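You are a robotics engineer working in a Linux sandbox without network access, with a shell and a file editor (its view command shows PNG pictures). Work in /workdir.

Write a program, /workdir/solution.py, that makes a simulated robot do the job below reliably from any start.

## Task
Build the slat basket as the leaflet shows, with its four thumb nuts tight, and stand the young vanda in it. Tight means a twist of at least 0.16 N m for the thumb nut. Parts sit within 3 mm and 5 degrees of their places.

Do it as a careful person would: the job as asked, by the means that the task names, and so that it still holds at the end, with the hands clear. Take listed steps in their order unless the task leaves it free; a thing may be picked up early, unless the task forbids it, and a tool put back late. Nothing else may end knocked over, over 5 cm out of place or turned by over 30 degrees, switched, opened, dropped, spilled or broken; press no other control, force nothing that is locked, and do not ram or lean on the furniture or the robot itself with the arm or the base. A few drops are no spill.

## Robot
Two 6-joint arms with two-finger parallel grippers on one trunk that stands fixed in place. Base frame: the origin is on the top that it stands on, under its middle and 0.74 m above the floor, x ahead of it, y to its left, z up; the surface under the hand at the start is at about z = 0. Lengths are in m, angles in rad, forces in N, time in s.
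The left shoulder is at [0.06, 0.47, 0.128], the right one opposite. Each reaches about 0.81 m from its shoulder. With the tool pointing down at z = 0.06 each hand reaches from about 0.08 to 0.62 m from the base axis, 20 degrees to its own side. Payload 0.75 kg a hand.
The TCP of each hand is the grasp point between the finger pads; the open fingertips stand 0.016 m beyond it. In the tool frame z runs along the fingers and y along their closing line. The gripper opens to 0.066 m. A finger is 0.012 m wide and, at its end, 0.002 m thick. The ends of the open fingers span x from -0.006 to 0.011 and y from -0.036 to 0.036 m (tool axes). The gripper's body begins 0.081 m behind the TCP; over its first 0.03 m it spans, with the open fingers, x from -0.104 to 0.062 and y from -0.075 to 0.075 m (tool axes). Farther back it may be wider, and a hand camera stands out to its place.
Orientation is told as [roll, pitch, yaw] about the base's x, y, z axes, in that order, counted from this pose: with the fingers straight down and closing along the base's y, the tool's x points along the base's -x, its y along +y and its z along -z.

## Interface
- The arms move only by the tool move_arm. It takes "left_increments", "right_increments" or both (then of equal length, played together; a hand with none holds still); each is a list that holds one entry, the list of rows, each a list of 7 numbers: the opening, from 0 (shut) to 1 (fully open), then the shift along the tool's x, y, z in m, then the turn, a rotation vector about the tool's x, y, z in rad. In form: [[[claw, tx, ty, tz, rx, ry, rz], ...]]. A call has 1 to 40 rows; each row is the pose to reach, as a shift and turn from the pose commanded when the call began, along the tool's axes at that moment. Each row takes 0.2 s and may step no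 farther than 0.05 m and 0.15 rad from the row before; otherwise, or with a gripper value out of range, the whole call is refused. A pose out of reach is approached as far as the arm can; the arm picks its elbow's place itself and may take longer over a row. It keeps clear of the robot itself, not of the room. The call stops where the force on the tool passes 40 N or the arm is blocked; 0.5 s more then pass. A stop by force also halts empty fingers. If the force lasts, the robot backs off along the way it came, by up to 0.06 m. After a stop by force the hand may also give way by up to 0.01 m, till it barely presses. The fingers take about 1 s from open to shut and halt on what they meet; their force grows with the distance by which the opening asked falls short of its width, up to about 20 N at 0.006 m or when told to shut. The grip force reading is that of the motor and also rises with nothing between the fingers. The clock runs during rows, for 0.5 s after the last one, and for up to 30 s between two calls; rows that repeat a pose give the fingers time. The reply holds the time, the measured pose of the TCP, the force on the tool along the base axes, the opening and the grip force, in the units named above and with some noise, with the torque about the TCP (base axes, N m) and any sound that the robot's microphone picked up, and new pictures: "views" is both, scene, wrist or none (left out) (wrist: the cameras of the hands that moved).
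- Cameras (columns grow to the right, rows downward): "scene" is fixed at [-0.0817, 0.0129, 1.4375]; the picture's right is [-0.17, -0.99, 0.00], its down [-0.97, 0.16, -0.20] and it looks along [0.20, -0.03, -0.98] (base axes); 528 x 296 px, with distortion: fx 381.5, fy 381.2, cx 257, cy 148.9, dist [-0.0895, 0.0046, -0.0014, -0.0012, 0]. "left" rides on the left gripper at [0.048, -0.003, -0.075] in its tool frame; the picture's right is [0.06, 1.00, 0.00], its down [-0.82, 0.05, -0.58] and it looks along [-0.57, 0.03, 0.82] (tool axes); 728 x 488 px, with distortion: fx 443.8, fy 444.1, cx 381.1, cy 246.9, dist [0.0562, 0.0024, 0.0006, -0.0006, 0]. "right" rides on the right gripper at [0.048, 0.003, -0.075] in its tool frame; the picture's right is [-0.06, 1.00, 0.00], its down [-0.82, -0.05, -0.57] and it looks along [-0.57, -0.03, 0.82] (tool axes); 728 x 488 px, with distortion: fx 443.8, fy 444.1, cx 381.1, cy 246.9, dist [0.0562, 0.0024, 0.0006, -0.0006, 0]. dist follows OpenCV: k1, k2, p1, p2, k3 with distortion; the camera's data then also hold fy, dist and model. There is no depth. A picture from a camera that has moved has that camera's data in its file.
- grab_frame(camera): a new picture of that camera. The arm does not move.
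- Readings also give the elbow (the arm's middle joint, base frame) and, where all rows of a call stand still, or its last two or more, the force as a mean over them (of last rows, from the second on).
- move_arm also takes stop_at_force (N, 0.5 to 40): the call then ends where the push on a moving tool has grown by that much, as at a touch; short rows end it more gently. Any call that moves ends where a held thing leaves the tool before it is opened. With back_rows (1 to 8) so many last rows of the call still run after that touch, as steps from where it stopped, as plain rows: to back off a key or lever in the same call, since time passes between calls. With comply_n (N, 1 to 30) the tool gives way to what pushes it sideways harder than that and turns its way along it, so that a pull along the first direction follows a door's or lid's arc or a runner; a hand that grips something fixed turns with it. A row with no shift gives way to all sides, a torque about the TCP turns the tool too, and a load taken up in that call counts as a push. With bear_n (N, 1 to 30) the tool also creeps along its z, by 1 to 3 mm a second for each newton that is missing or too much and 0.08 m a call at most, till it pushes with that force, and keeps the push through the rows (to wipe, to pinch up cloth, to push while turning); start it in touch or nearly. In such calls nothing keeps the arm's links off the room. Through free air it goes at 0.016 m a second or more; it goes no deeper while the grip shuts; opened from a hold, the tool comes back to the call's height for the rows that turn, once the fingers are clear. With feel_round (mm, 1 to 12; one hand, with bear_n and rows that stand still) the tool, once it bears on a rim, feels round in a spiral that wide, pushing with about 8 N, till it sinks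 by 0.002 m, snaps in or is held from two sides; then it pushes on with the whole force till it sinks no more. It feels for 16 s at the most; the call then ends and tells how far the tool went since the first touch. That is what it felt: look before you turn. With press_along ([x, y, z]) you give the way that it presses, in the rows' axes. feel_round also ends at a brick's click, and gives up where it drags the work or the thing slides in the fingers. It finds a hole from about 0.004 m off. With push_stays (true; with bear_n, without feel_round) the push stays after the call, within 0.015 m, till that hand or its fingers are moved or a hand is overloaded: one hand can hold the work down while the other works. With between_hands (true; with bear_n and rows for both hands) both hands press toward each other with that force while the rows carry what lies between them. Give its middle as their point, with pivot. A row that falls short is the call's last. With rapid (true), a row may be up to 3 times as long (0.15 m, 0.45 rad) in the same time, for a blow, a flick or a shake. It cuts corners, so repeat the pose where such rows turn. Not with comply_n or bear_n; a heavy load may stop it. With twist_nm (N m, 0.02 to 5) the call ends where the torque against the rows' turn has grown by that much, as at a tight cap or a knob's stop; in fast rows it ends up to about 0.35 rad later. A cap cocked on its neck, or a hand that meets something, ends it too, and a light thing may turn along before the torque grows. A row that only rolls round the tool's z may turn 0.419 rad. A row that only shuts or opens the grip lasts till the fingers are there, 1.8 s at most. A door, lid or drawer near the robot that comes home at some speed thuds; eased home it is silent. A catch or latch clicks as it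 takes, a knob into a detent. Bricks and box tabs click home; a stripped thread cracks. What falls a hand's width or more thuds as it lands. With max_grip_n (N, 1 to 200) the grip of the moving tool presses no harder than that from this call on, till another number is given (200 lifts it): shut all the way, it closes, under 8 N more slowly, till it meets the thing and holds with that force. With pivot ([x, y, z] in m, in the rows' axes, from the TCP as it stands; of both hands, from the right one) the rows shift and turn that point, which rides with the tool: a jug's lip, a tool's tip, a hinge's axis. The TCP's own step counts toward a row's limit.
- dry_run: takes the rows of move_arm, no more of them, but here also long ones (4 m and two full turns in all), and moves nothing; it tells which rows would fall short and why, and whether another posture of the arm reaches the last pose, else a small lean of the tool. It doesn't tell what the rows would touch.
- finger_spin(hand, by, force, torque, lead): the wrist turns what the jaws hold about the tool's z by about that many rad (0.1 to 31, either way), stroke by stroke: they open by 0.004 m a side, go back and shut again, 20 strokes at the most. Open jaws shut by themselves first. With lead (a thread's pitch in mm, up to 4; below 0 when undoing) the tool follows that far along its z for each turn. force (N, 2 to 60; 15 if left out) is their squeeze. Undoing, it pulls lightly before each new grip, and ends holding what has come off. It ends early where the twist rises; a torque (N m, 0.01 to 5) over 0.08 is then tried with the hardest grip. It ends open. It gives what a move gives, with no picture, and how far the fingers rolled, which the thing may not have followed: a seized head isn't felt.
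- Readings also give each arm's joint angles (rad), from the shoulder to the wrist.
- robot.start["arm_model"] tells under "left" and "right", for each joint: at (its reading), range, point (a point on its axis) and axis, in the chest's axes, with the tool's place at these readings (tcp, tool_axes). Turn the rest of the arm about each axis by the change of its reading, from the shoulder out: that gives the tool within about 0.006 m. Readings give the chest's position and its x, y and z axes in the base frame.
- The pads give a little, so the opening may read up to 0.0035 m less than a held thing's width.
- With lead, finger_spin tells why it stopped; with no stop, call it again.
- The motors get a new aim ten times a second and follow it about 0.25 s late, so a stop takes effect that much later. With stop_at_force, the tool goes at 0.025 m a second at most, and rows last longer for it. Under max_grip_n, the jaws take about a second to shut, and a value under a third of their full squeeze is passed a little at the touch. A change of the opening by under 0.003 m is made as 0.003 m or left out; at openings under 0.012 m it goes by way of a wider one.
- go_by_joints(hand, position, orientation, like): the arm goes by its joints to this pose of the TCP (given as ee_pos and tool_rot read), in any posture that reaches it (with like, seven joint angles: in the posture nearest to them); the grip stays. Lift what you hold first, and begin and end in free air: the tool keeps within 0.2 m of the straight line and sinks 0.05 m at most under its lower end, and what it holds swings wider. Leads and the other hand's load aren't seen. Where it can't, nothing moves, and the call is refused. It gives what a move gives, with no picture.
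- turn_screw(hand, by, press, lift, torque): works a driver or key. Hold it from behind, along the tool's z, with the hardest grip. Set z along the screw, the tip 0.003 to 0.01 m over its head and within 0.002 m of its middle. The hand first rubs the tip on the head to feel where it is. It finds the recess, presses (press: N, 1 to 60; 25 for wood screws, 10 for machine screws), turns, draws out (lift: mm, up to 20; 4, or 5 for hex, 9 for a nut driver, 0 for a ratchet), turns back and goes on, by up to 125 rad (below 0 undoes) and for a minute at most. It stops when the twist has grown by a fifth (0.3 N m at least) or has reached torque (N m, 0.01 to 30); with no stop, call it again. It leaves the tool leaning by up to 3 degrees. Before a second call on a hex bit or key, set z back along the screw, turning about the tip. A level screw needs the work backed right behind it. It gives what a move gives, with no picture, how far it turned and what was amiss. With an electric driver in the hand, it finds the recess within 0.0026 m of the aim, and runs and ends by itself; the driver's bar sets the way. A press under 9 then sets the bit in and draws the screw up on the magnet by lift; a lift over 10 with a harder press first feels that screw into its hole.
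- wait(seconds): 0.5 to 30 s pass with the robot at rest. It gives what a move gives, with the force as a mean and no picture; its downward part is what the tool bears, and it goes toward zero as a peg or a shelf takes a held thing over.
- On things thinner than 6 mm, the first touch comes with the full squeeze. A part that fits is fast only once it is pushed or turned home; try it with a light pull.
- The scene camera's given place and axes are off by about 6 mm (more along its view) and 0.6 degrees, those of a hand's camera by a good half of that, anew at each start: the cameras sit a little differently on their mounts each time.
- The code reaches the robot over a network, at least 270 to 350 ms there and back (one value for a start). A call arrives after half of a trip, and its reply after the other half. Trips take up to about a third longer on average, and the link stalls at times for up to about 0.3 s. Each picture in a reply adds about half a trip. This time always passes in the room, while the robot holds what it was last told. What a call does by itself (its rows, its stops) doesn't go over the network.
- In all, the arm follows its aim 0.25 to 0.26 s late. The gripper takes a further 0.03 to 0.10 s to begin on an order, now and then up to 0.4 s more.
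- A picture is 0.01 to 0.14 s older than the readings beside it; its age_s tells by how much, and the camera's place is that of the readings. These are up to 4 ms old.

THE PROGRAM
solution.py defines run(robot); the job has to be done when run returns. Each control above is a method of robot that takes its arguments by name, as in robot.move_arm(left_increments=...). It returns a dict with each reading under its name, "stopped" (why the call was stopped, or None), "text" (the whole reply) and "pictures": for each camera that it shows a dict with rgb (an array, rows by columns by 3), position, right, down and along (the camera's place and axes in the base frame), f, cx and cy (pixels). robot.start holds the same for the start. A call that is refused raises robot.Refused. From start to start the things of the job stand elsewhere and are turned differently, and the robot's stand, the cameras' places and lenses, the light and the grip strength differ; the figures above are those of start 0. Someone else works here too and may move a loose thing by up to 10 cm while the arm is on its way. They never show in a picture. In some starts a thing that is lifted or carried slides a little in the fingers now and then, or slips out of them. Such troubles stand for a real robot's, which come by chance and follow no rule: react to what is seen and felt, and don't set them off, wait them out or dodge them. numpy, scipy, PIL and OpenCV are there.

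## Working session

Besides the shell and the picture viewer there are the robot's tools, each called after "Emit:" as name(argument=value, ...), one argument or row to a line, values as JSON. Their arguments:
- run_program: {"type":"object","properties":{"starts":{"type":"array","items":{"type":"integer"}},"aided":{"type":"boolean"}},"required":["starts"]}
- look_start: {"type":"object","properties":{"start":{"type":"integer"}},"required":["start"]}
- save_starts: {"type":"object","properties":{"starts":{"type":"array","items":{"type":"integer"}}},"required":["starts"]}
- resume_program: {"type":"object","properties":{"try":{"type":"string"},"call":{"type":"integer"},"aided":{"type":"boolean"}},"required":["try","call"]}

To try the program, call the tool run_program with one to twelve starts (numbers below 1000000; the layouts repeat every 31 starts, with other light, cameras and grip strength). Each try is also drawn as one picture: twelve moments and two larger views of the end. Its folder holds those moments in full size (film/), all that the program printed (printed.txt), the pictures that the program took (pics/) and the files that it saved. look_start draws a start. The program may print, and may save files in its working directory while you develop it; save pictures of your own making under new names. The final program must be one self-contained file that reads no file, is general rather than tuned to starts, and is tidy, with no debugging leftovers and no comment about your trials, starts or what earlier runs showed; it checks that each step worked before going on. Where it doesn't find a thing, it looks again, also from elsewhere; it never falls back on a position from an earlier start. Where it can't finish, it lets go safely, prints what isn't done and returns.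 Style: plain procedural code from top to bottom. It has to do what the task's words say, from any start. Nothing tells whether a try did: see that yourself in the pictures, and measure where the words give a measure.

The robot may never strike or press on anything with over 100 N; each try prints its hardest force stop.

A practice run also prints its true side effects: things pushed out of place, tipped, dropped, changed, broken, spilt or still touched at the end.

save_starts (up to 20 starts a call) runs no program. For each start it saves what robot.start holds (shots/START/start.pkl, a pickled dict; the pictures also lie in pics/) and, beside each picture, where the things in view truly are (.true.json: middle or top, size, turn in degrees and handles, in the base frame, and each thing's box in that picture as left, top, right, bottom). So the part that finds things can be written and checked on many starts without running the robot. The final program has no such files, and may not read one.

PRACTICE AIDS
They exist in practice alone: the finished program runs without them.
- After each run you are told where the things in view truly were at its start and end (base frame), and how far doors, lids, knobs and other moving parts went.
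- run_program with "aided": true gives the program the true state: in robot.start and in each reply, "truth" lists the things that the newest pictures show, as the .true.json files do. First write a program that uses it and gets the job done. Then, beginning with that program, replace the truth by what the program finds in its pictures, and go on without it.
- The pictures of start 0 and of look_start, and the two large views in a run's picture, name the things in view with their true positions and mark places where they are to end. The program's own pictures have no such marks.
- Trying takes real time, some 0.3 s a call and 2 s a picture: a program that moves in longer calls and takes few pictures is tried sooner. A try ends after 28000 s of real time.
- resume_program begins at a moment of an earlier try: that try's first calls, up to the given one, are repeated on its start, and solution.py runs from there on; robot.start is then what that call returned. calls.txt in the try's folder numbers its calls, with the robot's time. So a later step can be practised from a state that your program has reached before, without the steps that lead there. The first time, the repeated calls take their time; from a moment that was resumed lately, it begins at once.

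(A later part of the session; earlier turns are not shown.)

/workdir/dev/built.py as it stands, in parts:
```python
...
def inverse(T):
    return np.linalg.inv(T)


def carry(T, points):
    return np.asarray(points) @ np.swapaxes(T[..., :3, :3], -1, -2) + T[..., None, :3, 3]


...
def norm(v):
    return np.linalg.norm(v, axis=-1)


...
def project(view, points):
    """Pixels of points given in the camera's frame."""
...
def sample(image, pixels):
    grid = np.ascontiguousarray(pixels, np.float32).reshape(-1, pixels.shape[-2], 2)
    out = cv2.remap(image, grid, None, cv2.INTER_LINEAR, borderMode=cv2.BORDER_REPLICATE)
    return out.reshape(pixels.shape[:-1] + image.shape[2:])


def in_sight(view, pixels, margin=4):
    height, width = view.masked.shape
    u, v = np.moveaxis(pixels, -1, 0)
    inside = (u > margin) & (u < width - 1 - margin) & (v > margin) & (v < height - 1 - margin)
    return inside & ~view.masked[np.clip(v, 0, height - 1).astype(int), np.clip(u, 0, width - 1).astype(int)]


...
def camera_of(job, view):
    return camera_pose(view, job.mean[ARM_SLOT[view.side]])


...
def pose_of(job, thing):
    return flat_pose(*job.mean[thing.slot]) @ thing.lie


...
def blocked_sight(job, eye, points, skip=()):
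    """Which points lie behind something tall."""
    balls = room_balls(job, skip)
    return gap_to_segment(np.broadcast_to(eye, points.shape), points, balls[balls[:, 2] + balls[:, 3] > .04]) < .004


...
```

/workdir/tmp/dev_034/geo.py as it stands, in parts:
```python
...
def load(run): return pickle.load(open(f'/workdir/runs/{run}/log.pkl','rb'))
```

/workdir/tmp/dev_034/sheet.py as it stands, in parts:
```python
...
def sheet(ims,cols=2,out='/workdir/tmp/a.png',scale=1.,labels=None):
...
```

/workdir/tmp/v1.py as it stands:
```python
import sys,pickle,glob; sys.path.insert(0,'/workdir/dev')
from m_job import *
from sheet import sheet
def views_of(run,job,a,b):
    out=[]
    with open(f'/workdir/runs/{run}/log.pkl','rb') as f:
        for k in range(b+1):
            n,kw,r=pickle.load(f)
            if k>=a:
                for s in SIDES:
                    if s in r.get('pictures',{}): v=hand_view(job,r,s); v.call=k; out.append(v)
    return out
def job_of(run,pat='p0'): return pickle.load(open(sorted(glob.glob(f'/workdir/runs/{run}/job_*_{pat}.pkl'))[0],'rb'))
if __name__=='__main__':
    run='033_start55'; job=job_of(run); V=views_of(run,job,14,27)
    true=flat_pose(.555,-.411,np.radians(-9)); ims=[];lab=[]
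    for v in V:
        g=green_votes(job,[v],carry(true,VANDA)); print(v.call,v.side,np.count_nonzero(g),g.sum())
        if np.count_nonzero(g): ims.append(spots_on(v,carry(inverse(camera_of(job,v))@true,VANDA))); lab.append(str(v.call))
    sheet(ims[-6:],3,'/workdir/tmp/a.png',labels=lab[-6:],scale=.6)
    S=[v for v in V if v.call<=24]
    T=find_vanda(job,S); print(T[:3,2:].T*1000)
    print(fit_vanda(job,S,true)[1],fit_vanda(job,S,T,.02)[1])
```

```bash
cd /workdir; cat > tmp/w1.py <<'E'
import sys; sys.path.insert(0,'/workdir/tmp')
from v1 import *
run='035_start102'; job=job_of(run); V=views_of(run,job,14,39)
print(job.grey)
sheet([v.rgb for v in V[:12]],3,'/workdir/tmp/a.png',labels=[f'{v.call} {v.side}' for v in V[:12]],scale=.7)
for v in V:
    cam=camera_of(job,v)
    for t in job.things:
        if t.kind in ('pale','strap','dark'):
            T=inverse(cam)@pose_of(job,t)
            px=project(v,carry(T,np.c_[BAR_MIDDLE,np.full(20,FACES[t.kind][1])])); ok=in_sight(v,px,1)
            if ok.sum()>12 and T[2,3]>0.1:
                c=np.median(sample(v.rgb,px[ok]),0); r,g,b=c/job.grey[v.side]+.02
                print(v.call,v.side,t.kind,t.name,c.round(),round((r-b)/r,2),round((g-b)/(r-b+1e-9),2))
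E
python3 tmp/w1.py
```

```text
{'left': array([191., 164., 140.]), 'right': array([172., 165., 150.])}
14 right pale 8 [236. 198. 129.] 0.37 0.66
14 right strap 14 [181. 171. 159.] -0.01 3.08
14 right pale 25 [236. 208. 144.] 0.3 0.72
15 right pale 1 [248. 212. 155.] 0.28 0.61
15 right pale 3 [247. 208. 148.] 0.31 0.61
15 right dark 5 [188. 142. 116.] 0.29 0.26
15 right pale 29 [254. 236. 183.] 0.17 0.82
16 right dark 5 [144. 100.  76.] 0.39 0.3
16 right dark 6 [144. 102.  78.] 0.37 0.31
16 right pale 29 [210. 184. 128.] 0.3 0.71
18 right pale 1 [236. 190. 126.] 0.38 0.59
18 right pale 3 [240. 206. 144.] 0.31 0.66
18 right strap 12 [244. 248. 252.] -0.18 0.68
19 right pale 1 [242. 206. 148.] 0.3 0.63
19 right pale 8 [231. 194. 126.] 0.37 0.67
21 left strap 14 [252. 216. 190.] -0.03 1.16
21 left strap 17 [211. 166. 109.] 0.29 0.72
21 left pale 25 [254. 230. 161.] 0.13 1.37
22 left strap 14 [255. 251. 237.] -0.26 0.45
22 left pale 25 [255. 223. 150.] 0.19 1.09
23 left dark 5 [166.  92.  54.] 0.54 0.36
23 left dark 7 [166.  96.  64.] 0.46 0.31
23 left strap 14 [255. 242. 228.] -0.21 0.52
23 left dark 15 [168. 102.  71.] 0.42 0.3
23 left strap 17 [255. 232. 170.] 0.09 1.68
23 left strap 27 [255. 223. 156.] 0.16 1.11
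23 left pale 29 [255. 204. 128.] 0.31 0.79
24 left strap 14 [254. 246. 218.] -0.17 0.24
24 left dark 15 [174. 106.  74.] 0.41 0.31
24 left pale 25 [254. 242. 174.] 0.07 2.61
24 left strap 27 [255. 238. 168.] 0.1 1.88
27 right dark 6 [170. 116.  88.] 0.4 0.3
27 right dark 7 [162. 112.  82.] 0.42 0.33
27 right dark 15 [156. 108.  78.] 0.41 0.33
27 right strap 17 [130.  96.  60.] 0.46 0.52
27 right pale 25 [254. 222. 154.] 0.3 0.71
27 right strap 27 [84. 60. 36.] 0.5 0.5
27 right pale 29 [254. 223. 148.] 0.33 0.74
29 right dark 5 [178. 138. 115.] 0.25 0.26
29 right dark 6 [184. 143. 120.] 0.25 0.25
29 right pale 29 [238. 222. 166.] 0.2 0.84
30 right pale 1 [244. 210. 152.] 0.28 0.63
30 right pale 3 [243. 219. 161.] 0.24 0.75
30 right dark 5 [190. 146. 122.] 0.26 0.25
30 right dark 6 [173. 130. 104.] 0.31 0.31
30 right pale 29 [248. 232. 180.] 0.16 0.86
31 right pale 1 [234. 181. 117.] 0.42 0.55
31 right pale 3 [238. 197. 132.] 0.36 0.62
31 right strap 12 [136. 129. 122.] -0.03 1.23
33 left pale 8 [254. 213. 142.] 0.23 0.9
33 left strap 14 [253. 245. 230.] -0.24 0.47
34 left dark 15 [185. 126.  96.] 0.29 0.28
34 left strap 17 [254. 228. 168.] 0.09 1.48
34 left strap 27 [255. 228. 170.] 0.09 1.46
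35 left strap 14 [254. 234. 220.] -0.17 0.61
35 left strap 17 [254. 220. 154.] 0.17 1.04
35 left strap 27 [255. 224. 166.] 0.11 1.23
36 left pale 8 [254. 198. 130.] 0.3 0.69
36 left strap 14 [254. 230. 214.] -0.15 0.64
36 left pale 25 [254. 200. 131.] 0.29 0.72
38 right pale 3 [251. 206. 142.] 0.35 0.59
38 right dark 5 [178. 128. 101.] 0.34 0.29
38 right dark 6 [156. 107.  82.] 0.39 0.28
38 right strap 12 [167. 159. 151.] -0.04 1.2
38 right pale 29 [254. 240. 186.] 0.16 0.9
39 right pale 1 [243. 204. 144.] 0.31 0.61
39 right pale 3 [244. 216. 156.] 0.27 0.72
39 right strap 12 [202. 197. 186.] -0.06 0.72
```

View /workdir/tmp/a.png

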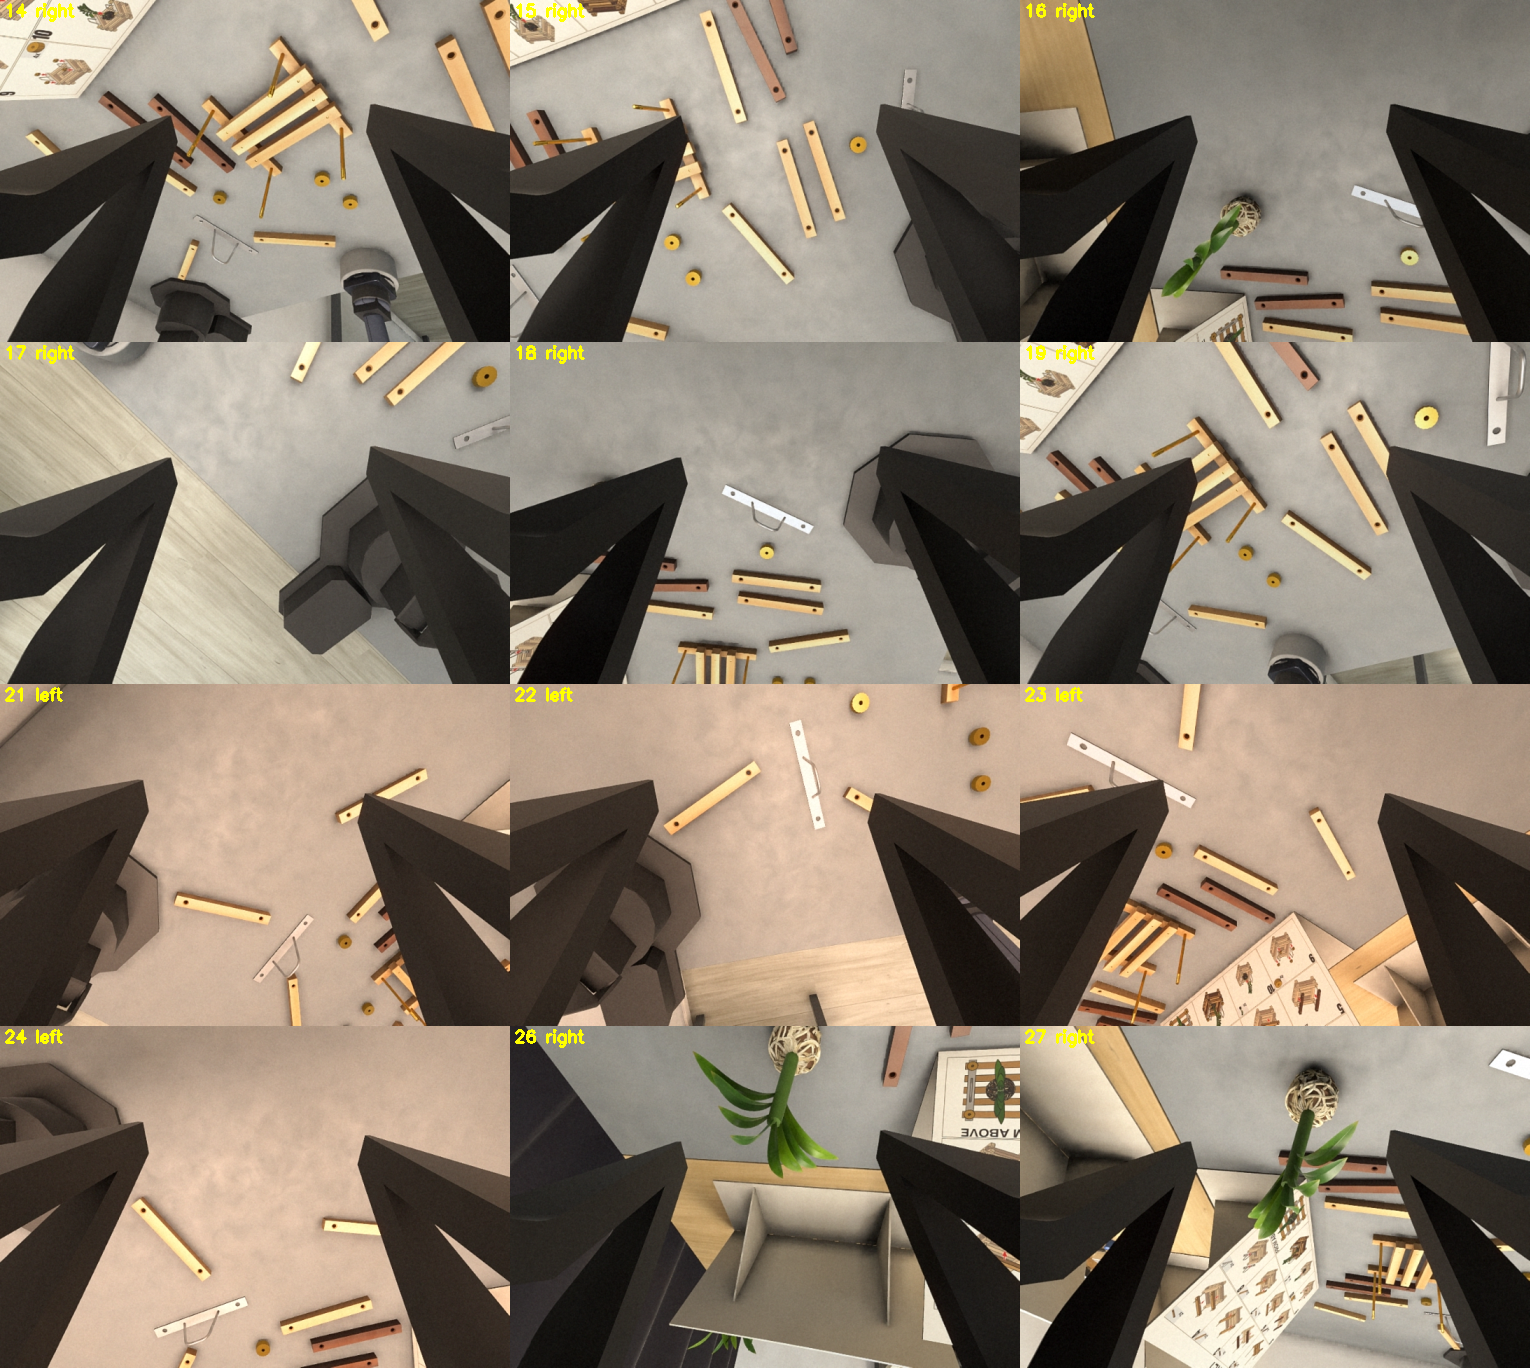

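```bash
cd /workdir; ls runs | tr '\n' ' '; cat > tmp/w2.py <<'E'
import sys,os; sys.path.insert(0,'/workdir/tmp')
from v1 import *
from multiprocessing import Pool
def one(run):
    out=[]
    try:
        f=sorted(glob.glob(f'/workdir/runs/{run}/job_*_p0.pkl'))[0]; job=pickle.load(open(f,'rb')); n=int(f.split('job_')[1].split('_')[0])
        V=views_of(run,job,5,n)
    except Exception as e:
        return []
    for v in V:
        cam=camera_of(job,v)
        for t in job.things:
            if t.kind in FACES and t.seen>1:
                T=inverse(cam)@pose_of(job,t)
                P=FACES[t.kind][0]
                pts=np.c_[P,np.full(len(P),FACES[t.kind][1])]
                px=project(v,carry(T,pts)); ok=in_sight(v,px,1)
                if ok.mean()>.6 and T[2,3]>0.1 and norm(T[:3,3])<1.8*cam[2,3] and not blocked_sight(job,cam[:3,3],carry(pose_of(job,t),pts),[t]).any():
                    c=np.median(sample(v.rgb,px[ok]),0)
                    out.append((run,v.call,t.kind,t.name,c,job.grey[v.side]))
    return out
runs=[r for r in sorted(os.listdir('/workdir/runs')) if r[:3]>='030']
with Pool(8) as p: R=sum(p.map(one,runs),[])
pickle.dump(R,open('/workdir/tmp/colours.pkl','wb')); print(len(R),len({r[0] for r in R}))
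E
time python3 tmp/w2.py; nproc
```

```text
003_start1 004_start0 005_start0 006_start0 006_start2 007_start0 007_start1 007_start12 007_start13 007_start2 007_start3 007_start4 007_start5 007_start6 007_start7 007_start8 007_start9 008_start0 009_start0 010_start0 011_start0 011_start13 011_start2 011_start3 011_start5 011_start7 012_start7 013_start7 014_start7 015_start7 016_start7 017_start7 018_start7 019_start7 020_start0 020_start13 020_start2 020_start3 020_start7 020_start8 021_start0 022_start0 023_start0 024_start0 025_start0 026_start32 026_start33 026_start34 026_start35 026_start36 026_start37 026_start38 026_start39 026_start40 026_start41 026_start42 026_start43 027_start0 027_start1 027_start2 027_start3 028_start0 029_start44 029_start45 029_start46 029_start47 029_start48 029_start49 029_start50 029_start51 029_start52 029_start53 029_start54 029_start55 032_start105 032_start110 032_start118 032_start55 032_start56 032_start57 033_start105 033_start110 033_start55 033_start56 034_start58 034_start59 034_start60 034_start61 034_start67 034_start68 034_start69 034_start75 034_start83 034_start85 034_start87 034_start88 035_start100 035_start101 035_start102 035_start103 035_start104 035_start106 1974 22
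2
real	0m4.575s
user	0m7.460s
sys	0m0.984s
```

```bash
cd /workdir; sed -i "s/r\[:3\]>='030'/r[:3]>='026'/" tmp/w2.py; python3 tmp/w2.py; cat > tmp/w3.py <<'E'
import pickle,numpy as np,cv2
R=pickle.load(open('/workdir/tmp/colours.pkl','rb'))
im=np.full((900,1700,3),255,np.uint8)
col={'pale':(0,170,255),'dark':(0,0,160),'strap':(255,0,0),'nut':(0,170,0)}
for run,call,kind,name,c,grey in R:
    if kind=='nut': continue
    r,g,b=c/grey+.02
    sat=c[0]>=250
    x=(r-b)/r; y=(g-b)/g
    cv2.circle(im,(int(300+x*700)+850*int(sat),int(600-y*1000)),2,col[kind],-1)
for o in (0,850):
    for x in np.arange(-.4,.8,.1): cv2.line(im,(int(300+x*700)+o,0),(int(300+x*700)+o,900),(200,200,200),1); cv2.putText(im,f'{x:.1f}',(int(300+x*700)+o,890),0,.4,(0,0,0))
for y in np.arange(-.2,.6,.1): cv2.line(im,(0,int(600-y*1000)),(1700,int(600-y*1000)),(200,200,200),1); cv2.putText(im,f'{y:.1f}',(0,int(600-y*1000)),0,.4,(0,0,0))
cv2.imwrite('/workdir/tmp/a.png',im)
E
python3 tmp/w3.py
```

```text
3886 45
```

View /workdir/tmp/a.png

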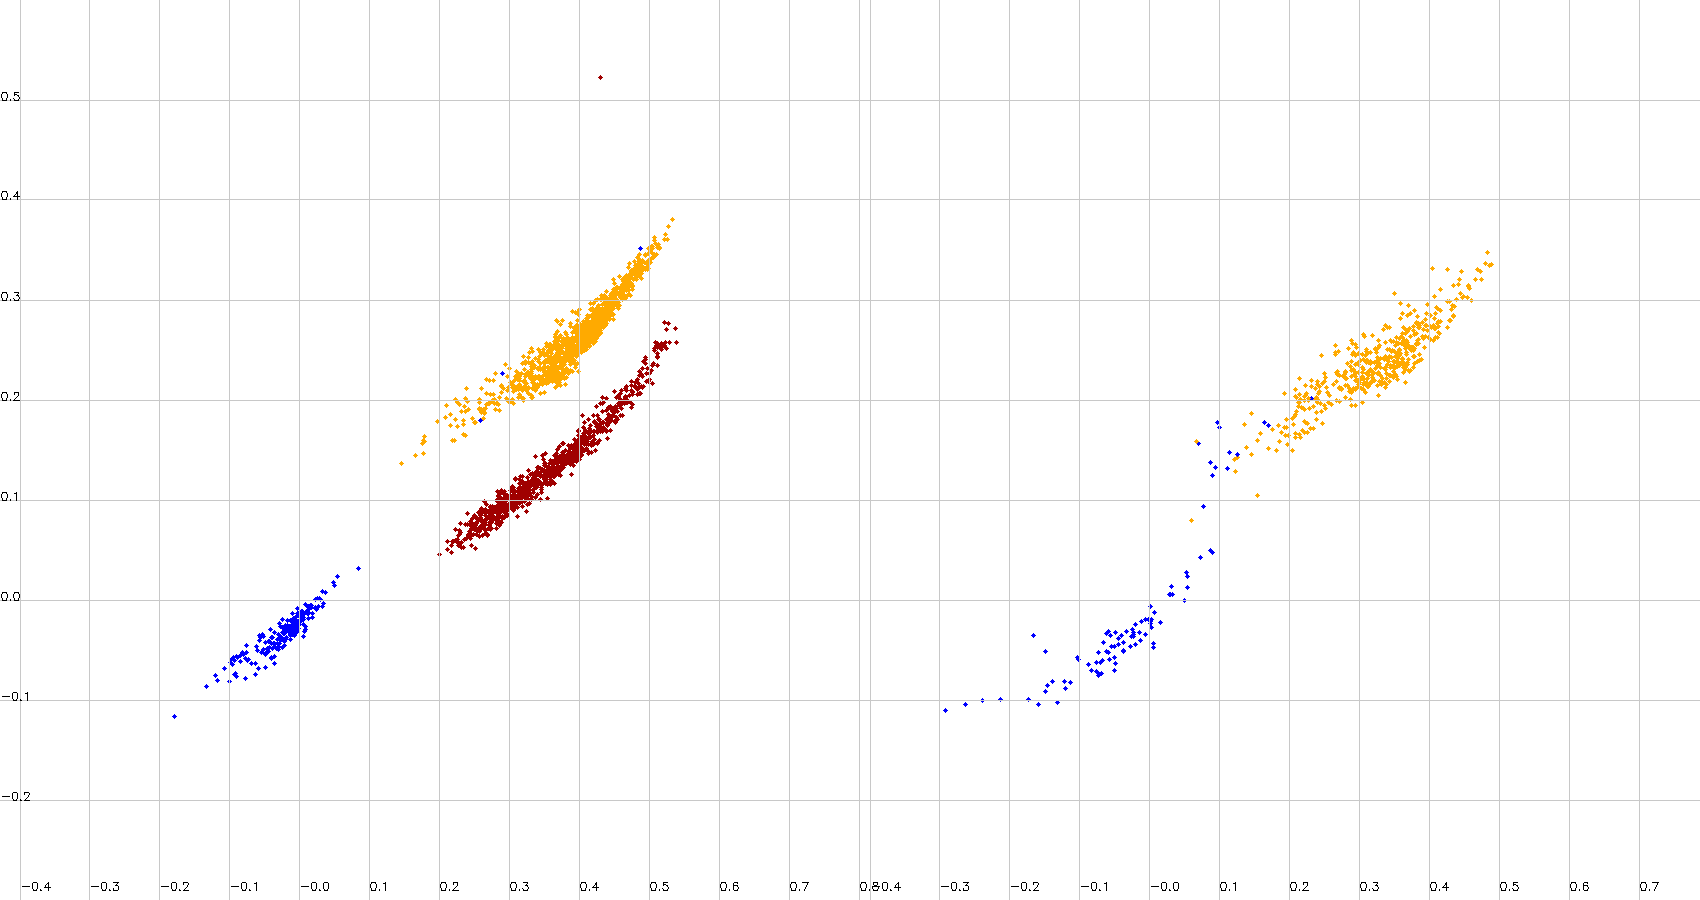

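```bash
cd /workdir; cat > tmp/w4.py <<'E'
import pickle,numpy as np,cv2
R=pickle.load(open('/workdir/tmp/colours.pkl','rb'))
L=[]
for run,call,kind,name,c,grey in R:
    r,g,b=c/grey+.02
    x=(r-b)/r; y=(g-b)/g
    if kind!='nut' and (.05<x+y<.27 or (kind=='strap' and x+y>.05)): L.append((x+y,run,call,kind,name,c,grey))
for l in sorted(L,key=lambda l:l[0]): print(round(l[0],2),*l[1:])
E
python3 tmp/w4.py
```

```text
0.06 034_start88 32 strap 14 [241. 242. 251.] [145. 151. 159.]
0.07 034_start88 24 strap 14 [234. 236. 244.] [145. 151. 159.]
0.07 029_start50 17 strap 1 [254.5 255.  255. ] [150. 157. 159.]
0.08 034_start88 23 strap 14 [246. 248. 255.] [145. 151. 159.]
0.08 029_start52 13 strap 1 [255. 255. 255.] [157. 162. 166.]
0.08 029_start52 34 strap 8 [254.5 255.  254.5] [145. 149. 153.]
0.11 034_start88 33 strap 14 [251. 253. 255.] [145. 151. 159.]
0.12 029_start46 21 strap 15 [240.  254.  254.5] [126. 141. 146.]
0.14 034_start88 21 strap 14 [255.  254.  254.5] [145. 151. 159.]
0.14 034_start88 22 strap 14 [255. 255. 255.] [145. 151. 159.]
0.14 029_start44 12 pale 15 [255. 255. 220.] [183. 179. 168.]
0.17 034_start60 32 strap 19 [254.5 249.5 213. ] [182. 175. 165.]
0.21 035_start102 34 strap 27 [255. 228. 170.] [191. 164. 140.]
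0.22 035_start102 23 strap 17 [255.  232.  170.5] [191. 164. 140.]
0.23 035_start102 24 pale 25 [254.  242.  173.5] [191. 164. 140.]
0.23 035_start102 34 strap 17 [254.  228.  168.5] [191. 164. 140.]
0.23 035_start102 5 strap 27 [254. 241. 173.] [191. 164. 140.]
0.24 035_start102 35 strap 27 [255.  224.5 166. ] [191. 164. 140.]
0.24 034_start60 7 dark 11 [191.  153.5 138. ] [182. 175. 165.]
0.25 034_start60 22 pale 23 [255.  247.  202.5] [182. 175. 165.]
0.26 026_start36 11 pale 16 [255.  254.  216.5] [184. 194. 185.]
0.26 034_start60 22 pale 24 [255. 251. 203.] [182. 175. 165.]
0.26 029_start53 20 dark 13 [171. 134. 115.] [145. 137. 124.]
0.26 034_start60 31 strap 19 [255.  255.  204.5] [182. 175. 165.]
0.26 026_start42 25 dark 16 [143.  117.5 102. ] [131. 130. 119.]
0.26 029_start52 35 dark 10 [152. 128. 125.] [145. 149. 153.]
0.27 029_start44 11 pale 15 [254.5 254.  204. ] [183. 179. 168.]
0.27 029_start54 31 dark 12 [160.  117.5  97. ] [158. 139. 122.]
0.27 034_start60 33 strap 19 [254. 250. 201.] [182. 175. 165.]
0.27 035_start102 24 strap 27 [255.  238.5 168. ] [191. 164. 140.]
0.27 035_start102 5 strap 17 [254. 240. 168.] [191. 164. 140.]
0.34 035_start102 23 strap 27 [255. 223. 156.] [191. 164. 140.]
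0.34 035_start102 35 strap 17 [254.5 220.  154.5] [191. 164. 140.]
0.43 034_start60 11 strap 19 [255.  233.  168.5] [174. 165. 150.]
0.44 034_start60 21 strap 19 [185.5 161.  124. ] [182. 175. 165.]
0.52 035_start102 21 strap 17 [211. 166. 109.] [191. 164. 140.]
0.84 034_start60 17 strap 19 [139.  103.5  60. ] [174. 165. 150.]
```

```bash
cd /workdir; cat dev/m_nut.py dev/m_rods.py
```

```text
from m_rods import *

# ---------------------------------------------------------------- bringing the basket within reach of upright hands

STACK_TOP = 7 * SLAT_TALL - .0005
NUT_SEATS = [shift(x, y, STACK_TOP + STRAP_TALL) for x, y in CORNERS[::-1]]


def handy_shift(job, need):
    """The short slide of the basket that best lets an upright hand work at each rod that lacks a nut; none if the joints have the room they need."""
    x, y = (a.ravel() for a in np.mgrid[-.05:.051:.005, -.05:.051:.005])
    slides = shift(x, y)[(norm(np.c_[x, y] + (pose_of(job, job.base) - job.room)[:2, 3]) < .042) | (np.hypot(x, y) < .001)]
    bases, seats = slides @ pose_of(job, job.base), [seat for seat in NUT_SEATS if not is_taken(job, seat)]
    grips = np.vstack([shift(z=z) @ turn(2, np.linspace(-STROKE, STROKE, 7)) @ grips_for('nut')[0] for z in (0, .026)])
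    tools = bases[:, None, None, None] @ np.array([both_ways(seat) for seat in seats])[:, :, None] @ grips
    room = np.max([joint_room(joints_for(job, side, tools)).min(3).max(2) for side in SIDES], 0).min(1)
    others, own = room_balls(job, [job.base]), BALLS['base'][::2]
    gap = np.array([(norm(carry(T, own[:, :3])[:, None] - others[:, :3]) - others[:, 3]).min() for T in bases])
    length = norm(slides[:, :2, 3])
    score = np.where(length < .001, np.where(room > need, 9, room), np.where(gap > .016, np.minimum(room, .28) - 2 * length - .01, -9))
    log('rod room', room[length < .001], room[np.argmax(score)])  #D
    return slides[np.argmax(score), :2, 3]


def is_taken(job, seat):
    return any(np.allclose(seat, done) for _, done in job.placed)


def draw_basket(job, way):
    """Draws the basket along by one of its top slats, aiming a little farther since the arm gives."""
    slide, (grips, extra), plans = shift(*way * (1 + .005 / norm(way))), grips_for('pale', False), []
    for arm in job.arms.values():
        for seat in np.vstack([both_ways(seat) for _, seat in job.placed[8:12]]):
            poses = pose_of(job, job.base) @ seat @ grips
            cost = strain(job, arm, poses, (0, HOVER), .029) + strain(job, arm, slide @ poses, (0, HOVER), .029, [job.base]) + extra
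            plans.append((cost.min() - 100 * seat[2, 3], arm, seat @ grips[np.argmin(cost)]))
    cost, arm, grip = min(plans, key=lambda plan: plan[0])
    if not np.isfinite(cost) or not check_basket(job, arm):
        return False
    if not travel(job, arm, joints_for(job, arm.side, shift(z=HOVER) @ pose_of(job, job.base) @ grip), opening=.029):
        return False
    if lower_to(job, arm, pose_of(job, job.base) @ grip):
        set_opening(job, arm, 0.)
        before = tool_pose(job, arm)
        if arm.width > .012:
            straight(job, arm, slide @ before, .004, free=False)
            put_thing(job, job.base, shift(*(tool_pose(job, arm) - before)[:2, 3]) @ pose_of(job, job.base), .002)
            relax(job, arm)
    set_opening(job, arm, OPENING['pale'])
    straight(job, arm, shift(z=HOVER) @ tool_pose(job, arm), .02)
    return check_basket(job, arm)


def slide_basket(job, need):
    """Moves the basket till the joints keep that much room at each rod."""
    for _ in range(3):
        way = handy_shift(job, need)
        log('slide', way * 1000, job.mean[job.base.slot] * 1000)  #D
        if norm(way) < .001 or not draw_basket(job, way):
            return


# ---------------------------------------------------------------- holding the basket still with the other hand

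PRESS_SPOTS = np.array([(x, y, STACK_TOP - SLAT_TALL) for x in (-PITCH, PITCH) for y in (-.025, 0, .025)]
                       + [(x, y, STACK_TOP + STRAP_TALL) for x in (-.041, .041) for y in (-PITCH, PITCH)])
SHUT_TIP = np.array([[x, y, FINGERTIP] for x in (-.0014, .0085) for y in (-.002, .002)])
STIFFNESS = np.array([180, 180, 180, 40, 40, 10])


def plan_press(job, arm, turner, seat):
    """A pose in the base's frame with the shut fingertips on the basket, far from the nut and clear of the hand that turns it."""
    count, base = 8000, pose_of(job, job.base)
    spots = np.vstack([PRESS_SPOTS] + [place[:3, 3] + [0, 0, NUT_TALL] for kind, place in job.placed if kind == 'nut'])
    lever = norm(spots[:, :2] - seat[:2, 3])
    spot = job.dice.choice(np.flatnonzero(lever > .085), count)
    poses = hand_pose(0., 0., 0., *job.dice.uniform([-np.pi, -1, -.9], [np.pi, 1, .9], (count, 3)).T)
    tips = carry(poses, SHUT_TIP)
    poses[:, :3, 3] = spots[spot] - tips[np.arange(count), tips[..., 2].argmin(1)]
    swept = np.vstack([arm_balls(job, Record(side=turner.side, q=turner.q + [0, 0, 0, 0, 0, roll])) for roll in (-STROKE, 0, STROKE)])
    cost = strain(job, arm, base @ poses, (.006, .03), 0., more_balls=swept) + 2 * np.arccos(-poses[:, 2, 2]) - 10 * lever[spot]
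    able = np.isfinite(cost)
    if not able.any():
        return None
    gap = clearance(job, arm.side, joints_for(job, arm.side, base @ poses[able]), hand_solids(0.), swept)
    cost[able] += 100 * np.maximum(.035 - gap, 0)
    k = np.argmin(cost)  #D
    log('press plan', arm.side, cost[k], able.sum(), 'spot', spots[spot[k]] * 1000, 'axis', poses[k, :3, 2], 'gap', gap[np.argmin(cost[able])] * 1000)  #D
    return poses[np.argmin(cost)]


def press_basket(job, arm, spot, force):
    """Sets the shut fingertips on the basket and bears straight down."""
    T = pose_of(job, job.base) @ spot
    if not travel(job, arm, joints_for(job, arm.side, shift(z=.03) @ T), opening=.0001) or not lower_to(job, arm, shift(z=-.001) @ T):
        return False
    tip = shift(z=FINGERTIP)
    lever = np.array([(forward(arm.side, arm.q + d) @ tip - forward(arm.side, arm.q) @ tip)[2, 3] for d in np.eye(6) * 1e-4]) * 1e4
    before, f0, c0 = arm.q, arm.force, arm.command  #D
    nudge(job, arm, -force * lever / STIFFNESS, 4)
    log('pressed', 'lever', lever * 1000, 'cmd', (arm.command - c0) * 1000, 'got', (arm.q - before) * 1000, 'F', f0, arm.force, 'tip', (forward(arm.side, arm.q) @ tip - forward(arm.side, before) @ tip)[:3, 3] * 1000)  #D
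    return True


# ---------------------------------------------------------------- screwing a nut on

NUT_OPEN, NUT_SHUT = .029, .013
TIGHT_TWIST = .19      # the least 0.16 N m and a margin
TWIST_PER_RAD = .35    # how fast the twist grows once the nut bears on the strap


def roll(job, arm, q6, views='none'):
    """Works the fingers, then turns the last joint alone to q6."""
    change = q6 - arm.command[5]
    commands = [arm.command + [0, 0, 0, 0, 0, change * share] for share in np.linspace(0, 1, int(abs(change) / .416) + 2)]
    return not play_rows(job, arm, commands, views=views)


def three_strokes(job, arm):
    """Shuts and turns, opens and turns back, and ends shut at the end of the third stroke."""
    forth = 2 * STROKE * np.array([0, .25, .5, .75, 1, 1])
    turned, arm.opening = np.tile(np.r_[forth, forth[-1] - forth], 3)[:-7], NUT_SHUT
    return not play_rows(job, arm, [arm.command + [0, 0, 0, 0, 0, angle] for angle in turned], 3 * (6 * [NUT_SHUT] + 6 * [NUT_OPEN]), views='none')


def twist_felt(arm):
    """The twist on the last joint, from the motor's torque and from how far the joint lags."""
    return (arm.moment[2] + .9 * STIFFNESS[5] * (arm.command[5] - arm.q[5])) / 2


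def centre_on_nut(job, arm, seat, slack):
    """Trims the wrist and the shoulder till the nut in the latest picture is between the open fingers; gives its place, None if that fails."""
    for _ in range(7):
        mount, tool = camera_mount(arm.side, job.mean[ARM_SLOT[arm.side]]), tool_pose(job, arm)
        start = inverse(tool @ mount) @ shift(*carry(tool, NUT_IN_HAND[None])[0])
        fit = search_fit(arm.view, NUT, start, body_spread(.003, .003, .003, .004, .004, .004), 14, .8)
        if not fit or fit.support < .6:
            picture('nonut', arm.view.rgb)  #D
            log('NO NUT', fit and fit.support)  #D
            return None
        place = (tool @ mount @ fit.T)[:3, 3]
        miss = (mount @ fit.T)[:3, 3] - NUT_IN_HAND - [0, 0, .001 - .6 * np.clip(place[2] - seat[2, 3] - .001, 0, .004)]
        log('  centre', miss * 1000, fit.support, 'nut', (inverse(pose_of(job, job.base)) @ tool @ mount @ fit.T)[:3, 3] * 1000, 'z', tool[2, 3] * 1000)  #D
        off = np.abs(miss) / [slack, .0025, .0017]
        joints = [3, 4] * int(off[:2].max() > 1) + [1] * int(off[2] > 1)
        if joints:
            J = np.array([carry(inverse(forward(arm.side, arm.q)) @ forward(arm.side, arm.q + d), NUT_IN_HAND[None])[0] - NUT_IN_HAND for d in np.eye(6) * 1e-4]) * 1e4
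            change = np.zeros(6)
            change[joints] = np.linalg.lstsq(J[joints].T, np.clip(miss * np.where(off > 1, .7, .2), -.003, .003), rcond=None)[0]
            nudge(job, arm, change, eased=True)
        if off.max() < 1.6:
            return place
        take_picture(job, arm)
    return None


def felt_stroke(job, arm, end, friction, most):
    """One stroke, in ever shorter steps as the twist grows; gives the twists felt and whether three steps in a row met the full twist."""
    arm.opening, felt = NUT_SHUT, []
    while arm.command[5] < end - .03:
        step = STROKE if most < .055 else max(.07, (TIGHT_TWIST - .04 - most) / TWIST_PER_RAD)
        if not roll(job, arm, min(arm.command[5] + step, end)) or arm.width < NUT_SHUT + .005:
            log('OFF NUT', arm.width * 1000)  #D
            break
        felt.append(twist_felt(arm) - friction)
        most = max(most, felt[-1])
        if len(felt) > 2 and min(felt[-3:]) > TIGHT_TWIST - .035 and np.mean(felt[-3:]) > TIGHT_TWIST:
            return felt, True
    return felt, False


def run_down(job, arm, seat, trail):
    """Spins the nut down and tight, noting its places in trail. Where the fingers slip round it first, two slips at the full twist will do.
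    It ends where the basket is no longer held or the fingers catch on the strap, and leaves them as they are where they have lost the nut."""
    middle, frictions, most, slips, tight = arm.q[5], [.06], 0., 0, False
    for _ in range(36):
        arm.opening = NUT_OPEN
        if tight or not roll(job, arm, middle - STROKE, 'wrist') or arm.width > NUT_OPEN + .0018 or other_arm(job, arm).force[2] < 9:
            break
        place = centre_on_nut(job, arm, seat, .002 if len(frictions) < 9 else .0013)
        if place is None:
            return False
        trail.append(place)
        if len(frictions) < 9 and place[2] > seat[2, 3] + .0012 and frictions[-1] < np.median(frictions) + .08:
            three_strokes(job, arm)
            frictions.append(twist_felt(arm))
            log('strokes', frictions[-1] * 100, 'w', arm.width * 1000, 'F', other_arm(job, arm).force)  #D
        else:
            frictions += [np.median(frictions)] * (9 - len(frictions))
            felt, tight = felt_stroke(job, arm, middle + STROKE, np.median(frictions), most)
            log('stroke', tight, np.median(frictions) * 100, np.array(felt) * 100, 'w', arm.width * 1000, 'F', other_arm(job, arm).force)  #D
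            most = max(felt, default=0.)
            slips += sum(twist > TIGHT_TWIST - .025 for twist in felt) > 1
            tight = tight or slips > 1
        if arm.width < NUT_SHUT + .005:
            return False
        if arm.width > GRIP_WIDTH['nut'] + .001:
            tight = False
            break
    arm.opening = NUT_OPEN
    roll(job, arm, middle)
    return tight


def follow_basket(job, before, after):
    """Moves the basket's known pose as two of its points have moved."""
    (x0, y0, _), (x1, y1, _) = before[1] - before[0], after[1] - after[0]
    move = shift(*np.mean(after, 0)[:2]) @ turn(2, np.arctan2(y1, x1) - np.arctan2(y0, x0)) @ shift(*-np.mean(before, 0)[:2])
    log('basket followed', (move @ pose_of(job, job.base) - pose_of(job, job.base))[:2, 3] * 1000, np.degrees(yaw_of(move)))  #D
    put_thing(job, job.base, move @ pose_of(job, job.base), .002)


def tighten(job, arm, seat, force):
    """Turns the nut between the fingers tight while the other hand holds the basket; both hands then rise."""
    holder, tight, trail = other_arm(job, arm), False, []
    for _ in range(4):
        spot = plan_press(job, holder, arm, seat)
        pressing = spot is not None and press_basket(job, holder, spot, force)
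        if pressing:
            tip = tool_pose(job, holder) @ [0, 0, FINGERTIP, 1]
            tight = run_down(job, arm, seat, trail)
            if trail:
                follow_basket(job, [tip[:3], trail[0]], [(tool_pose(job, holder) @ [0, 0, FINGERTIP, 1])[:3], trail[-1]])
        if tool_pose(job, holder)[2, 3] < ABOVE_ALL:
            relax(job, holder)
            straight(job, holder, shift(z=.04) @ tool_pose(job, holder), .008, free=False)
        if pressing:
            break
    else:
        set_opening(job, arm, NUT_OPEN)
    straight(job, arm, shift(z=.03) @ tool_pose(job, arm))
    base_may_have_moved(job, .002)
    return tight


def set_nut(job, plan):
    """Screws the held nut on, and goes back to it as long as it is on its rod and not tight."""
    arm, seat = plan.arm, plan.seat
    if not engage(job, arm, seat, .007):
        return False
    job.last_place['nut'], arm.load = tool_pose(job, arm)[:2, 3], None
    for force in np.linspace(10, 14, 5):
        relax(job, arm)
        tight = tighten(job, arm, seat, force)
        T = find_on_rods(job, arm, 'nut', seat)
        log('NUT', tight, T is not None and (T - seat)[:3, 3] * 1000)  #D
        if tight and (T is None or on_seat('nut', T, seat)):
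            return True
        if T is None:
            return False
        grip = pose_of(job, job.base) @ shift(z=max(T[2, 3] - seat[2, 3], .003)) @ seat @ plan.grip
        if not travel(job, arm, joints_for(job, arm.side, shift(z=.024) @ grip), opening=NUT_OPEN + .004) or not lower_to(job, arm, grip):
            break
    job.stuck = True
    return False


# ---------------------------------------------------------------- standing the vanda in the basket

def stand_vanda(job, arm, seat):
    """Stands the held vanda on the basket's floor and measures it there; gives its entry and the grip that it was let go with."""
    lower_to(job, arm, shift(z=-.001) @ pose_of(job, job.base) @ seat @ inverse(arm.load.pose))
    q = arm.q
    let_go(job, arm)
    vanda = add_thing(job, 'vanda', pose_of(job, job.base) @ seat, stray=True)
    T = gauge_vanda(job, pose_of(job, vanda))
    if T is None:
        drop_thing(job, vanda)
        return None, None
    put_thing(job, vanda, T)
    return vanda, inverse(T) @ true_pose(job, arm.side, q)


def set_vanda(job, plan):
    """Lowers the held vanda between the hoops, and takes it up again as it was let go till it stands in the middle."""
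    arm = plan.arm
    T = pose_of(job, job.base) @ plan.seat @ inverse(arm.load.pose)
    if not travel(job, arm, joints_for(job, arm.side, shift(z=.095) @ T)) or not straight(job, arm, shift(z=HOVER) @ T):
        return False
    while still_held(job, arm):
        seat = min(both_ways(plan.seat), key=lambda way: abs(yaw_of(inverse(pose_of(job, job.base) @ way) @ tool_pose(job, arm) @ arm.load.pose)))
        vanda, grip = stand_vanda(job, arm, seat)
        if vanda is None:
            break
        miss = inverse(pose_of(job, job.base) @ seat) @ pose_of(job, vanda)
        log('VANDA', miss[:2, 3] * 1000, np.degrees(wrap(yaw_of(miss), np.pi)))  #D
        job.vanda_tries += 1
        if miss[2, 2] < .99:
            break
        if max(norm(miss[:2, 3]) / .003, abs(wrap(yaw_of(miss), np.pi)) / np.radians(5)) < .55 + .03 * job.vanda_tries:
            drop_thing(job, vanda)
            return True
        if job.vanda_tries > 9 or not take(job, Record(arm=arm, thing=vanda, end=np.eye(4), grip=grip, rest=np.eye(4))):
            break
    return False
from m_part import *

# ---------------------------------------------------------------- threading a part onto the rods

def holes_of(kind):
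    return HOLES[:1] * 0 if kind == 'nut' else HOLES


def shoulder_lever(job, arm):
    return norm((tool_pose(job, arm) @ arm.load.pose)[:2, 3] - SHOULDER[arm.side][:2])


def seat_joints(job, arm, seat, z):
    return joints_for(job, arm.side, shift(z=z - seat[2, 3]) @ pose_of(job, job.base) @ seat @ inverse(arm.load.pose))


def aim_errors(job, arm, seat, q):
    """How the holes miss the rods and how the part is tilted, once the shoulder alone has lowered it to their tips."""
    for _ in range(2):
        T = true_pose(job, arm.side, q) @ arm.load.pose
        q = q + [0, (T[2, 3] - ROD_TOP) / shoulder_lever(job, arm), 0, 0, 0, 0]
    T, holes = true_pose(job, arm.side, q) @ arm.load.pose, holes_of(arm.load.kind)
    return (carry(T, holes) - carry(pose_of(job, job.base) @ seat, holes))[:, :2].ravel(), T[:2, 2]


def aim(job, arm, seat, tolerance):
    """Trims the joints till the holes are over the rods, with the wrist alone where that tilts the part little."""
    for _ in range(9):
        miss, tilt = aim_errors(job, arm, seat, arm.q)
        log('  aim', miss * 1000, np.degrees(tilt))  #D
        if norm(miss.reshape(-1, 2)).max() < tolerance and norm(tilt) < .03:
            return True
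        slopes = [np.concatenate(aim_errors(job, arm, seat, arm.q + d)) - np.r_[miss, tilt] for d in np.eye(6) * 1e-4]
        scale = np.r_[np.full(len(miss), .0002), .012, .012]
        J, error = np.transpose(slopes) * 1e4 / scale[:, None], np.r_[miss, tilt] / scale
        for joints in ([3, 4, 5], [0, 2, 3, 4, 5]):
            change, A = np.zeros(6), J[:, joints]
            change[joints] = -np.linalg.solve(A.T @ A + np.eye(len(joints)) / .04 ** 2, A.T @ error)
            if norm(error + J @ change) < 2:
                break
        change[np.abs(change) < .0008] = 0
        lift = (tool_pose(job, arm) - true_pose(job, arm.side, arm.q + change))[2, 3]
        change[1] = -lift / shoulder_lever(job, arm) * (lift > .002)
        before = arm.q  #D
        if not nudge(job, arm, change):
            return False
        log('    change', change * 1000, 'got', (arm.q - before) * 1000)  #D
    return False


def load_height(job, arm):
    """The height of the held part's underside at its higher hole."""
    return carry(tool_pose(job, arm) @ arm.load.pose, holes_of(arm.load.kind))[:, 2].max()


def basket_in_place(job, arm):
    """Measures the basket past the held part, in the hand's latest picture; false if it isn't there."""
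    held = inverse(camera_mount(arm.side, job.mean[ARM_SLOT[arm.side]])) @ arm.load.pose
    support = locate_basket(job, arm.view, [(SHAPES[arm.load.kind][1] + [0, 0, 0, .003, .003, .003], held)], .005)
    return support is None or support > .45


def hover_over(job, arm, seat):
    """Brings the held part level over the rods and measures it and the basket there."""
    for _ in range(3):
        q = seat_joints(job, arm, seat, ROD_TOP)
        q[1] -= .014 / norm(forward(arm.side, q)[:2, 3] - SHOULDER[arm.side][:2])
        if joint_room(q) < 0 or not travel(job, arm, q, True) or not check_load(job, arm):
            return False
        if norm((tool_pose(job, arm) @ arm.load.pose)[:2, 2]) < .1:
            return basket_in_place(job, arm)
    return False


def sink_to(job, arm, z):
    """Lowers the held part by the shoulder alone, making up once or twice for what friction holds back."""
    for _ in range(3):
        gap = (tool_pose(job, arm) @ arm.load.pose)[2, 3] - z
        if gap > .002:
            before = arm.q[1]  #D
            nudge(job, arm, np.array([0, min(gap, .06 if _ == 0 else .004) / shoulder_lever(job, arm), 0, 0, 0, 0]), int(gap / .004) + 1)
            log('  sink', gap * 1000, 'got', (arm.q[1] - before) * shoulder_lever(job, arm) * 1000, 'lead', (arm.command - arm.q) * 1000, arm.force)  #D
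    take_picture(job, arm)


def engage(job, arm, seat, depth):
    """Lowers the held part that far over the rods' tips, and tries again if it stands on them or has missed them."""
    for _ in range(4):
        job.base_known = False
        if not hover_over(job, arm, seat):
            return False
        aim(job, arm, seat, .0006)
        sink_to(job, arm, ROD_TOP - depth)
        base_may_have_moved(job, .0007)
        held = check_load(job, arm) and basket_in_place(job, arm)
        held and log('engage', (load_height(job, arm) - ROD_TOP) * 1000, aim_errors(job, arm, seat, arm.q)[0] * 1000, arm.force)  #D
        if held and load_height(job, arm) < ROD_TOP - .003 and np.abs(aim_errors(job, arm, seat, arm.q)[0]).max() < .0045:
            return True
        straight(job, arm, shift(z=.025) @ tool_pose(job, arm))
        if not arm.load:
            break
    return False


def thread_on(job, arm, seat, drop):
    """Lowers the held slat or strap down the rods to its seat and lets go."""
    if not engage(job, arm, seat, .009):
        return False
    for _ in range(2):
        z = (tool_pose(job, arm) @ arm.load.pose)[2, 3]
        if z > seat[2, 3] + drop + .002:
            follow(job, arm, [seat_joints(job, arm, seat, z) for z in np.linspace(z, seat[2, 3] + drop, 6)[1:]], .007, free=False)
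    log('seated', (load_height(job, arm) - seat[2, 3] - drop) * 1000, (tool_pose(job, arm) @ arm.load.pose - pose_of(job, job.base) @ seat)[:2, 3] * 1000, arm.force)  #D
    let_go(job, arm, ROD_TOP + .025 - seat[2, 3] + .03 * (arm.load.kind == 'strap'))
    base_may_have_moved(job, .002)
    return True


def find_on_rods(job, arm, kind, seat):
    """The pose, in the base's frame, in which new pictures show the part on or over its seat; None if they don't."""
    poses, rise = [], ROD_TOP - seat[2, 3]
    spread = body_spread(.0005, .0005, .003, .003, .003, .003) if kind == 'nut' else body_spread(.001, .001, .002, .01, .02, .01)
    while len(poses) < 3 and check_basket(job, arm, carry(seat, SHAPES[kind][0][::2 if kind == 'nut' else 8, :3]), poses):
        poses.append(tool_pose(job, arm))
        T = inverse(camera_of(job, arm.view)) @ pose_of(job, job.base)
        lifts = [(0, 0)] + [(a, b) for a in np.linspace(0, rise, 4) for b in np.linspace(0, rise, 4) if len(poses) > 1 and abs(a - b) < .06 * (kind != 'nut') + .001]
        starts = [T @ seat @ shift(z=(a + b) / 2) @ turn(1, np.arctan2(a - b, 2 * PITCH)) for a, b in lifts]
        fits = [fit_edges(arm.view, SHAPES[kind], start, spread, [(basket_shape(job)[1], T)], reach=10) for start in starts]
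        fit = max(filter(None, fits), key=lambda fit: fit.support + .1 * (fit is fits[0]), default=None)
        log('verify', *(fit and (fit.count, fit.support, pose_twist(inverse(T @ seat) @ fit.T) * 1000) or ()), 'base', job.mean[job.base.slot] * 1000)  #D
        fit and picture('verify', overlay(arm.view, fit))  #D
        if fit and fit.support > .7 and (kind != 'strap' or looks_like(job, arm.view, fit.T, kind)) and (len(poses) > 1 or on_seat(kind, inverse(T) @ fit.T, seat)):
            return inverse(T) @ fit.T
    return None


def on_seat(kind, T, seat):
    return T is not None and (carry(T, holes_of(kind))[:, 2] - seat[2, 3]).max() < .0028


def set_bar(job, plan):
    """Threads the held slat or strap on; one that is left hanging on the rods is entered as a stray."""
    kind = plan.arm.load.kind
    if not thread_on(job, plan.arm, plan.seat, plan.drop):
        return False
    T = find_on_rods(job, plan.arm, kind, plan.seat)
    if T is not None and not on_seat(kind, T, plan.seat):
        add_thing(job, kind, pose_of(job, job.base) @ T, stray=True)
    return on_seat(kind, T, plan.seat)
```

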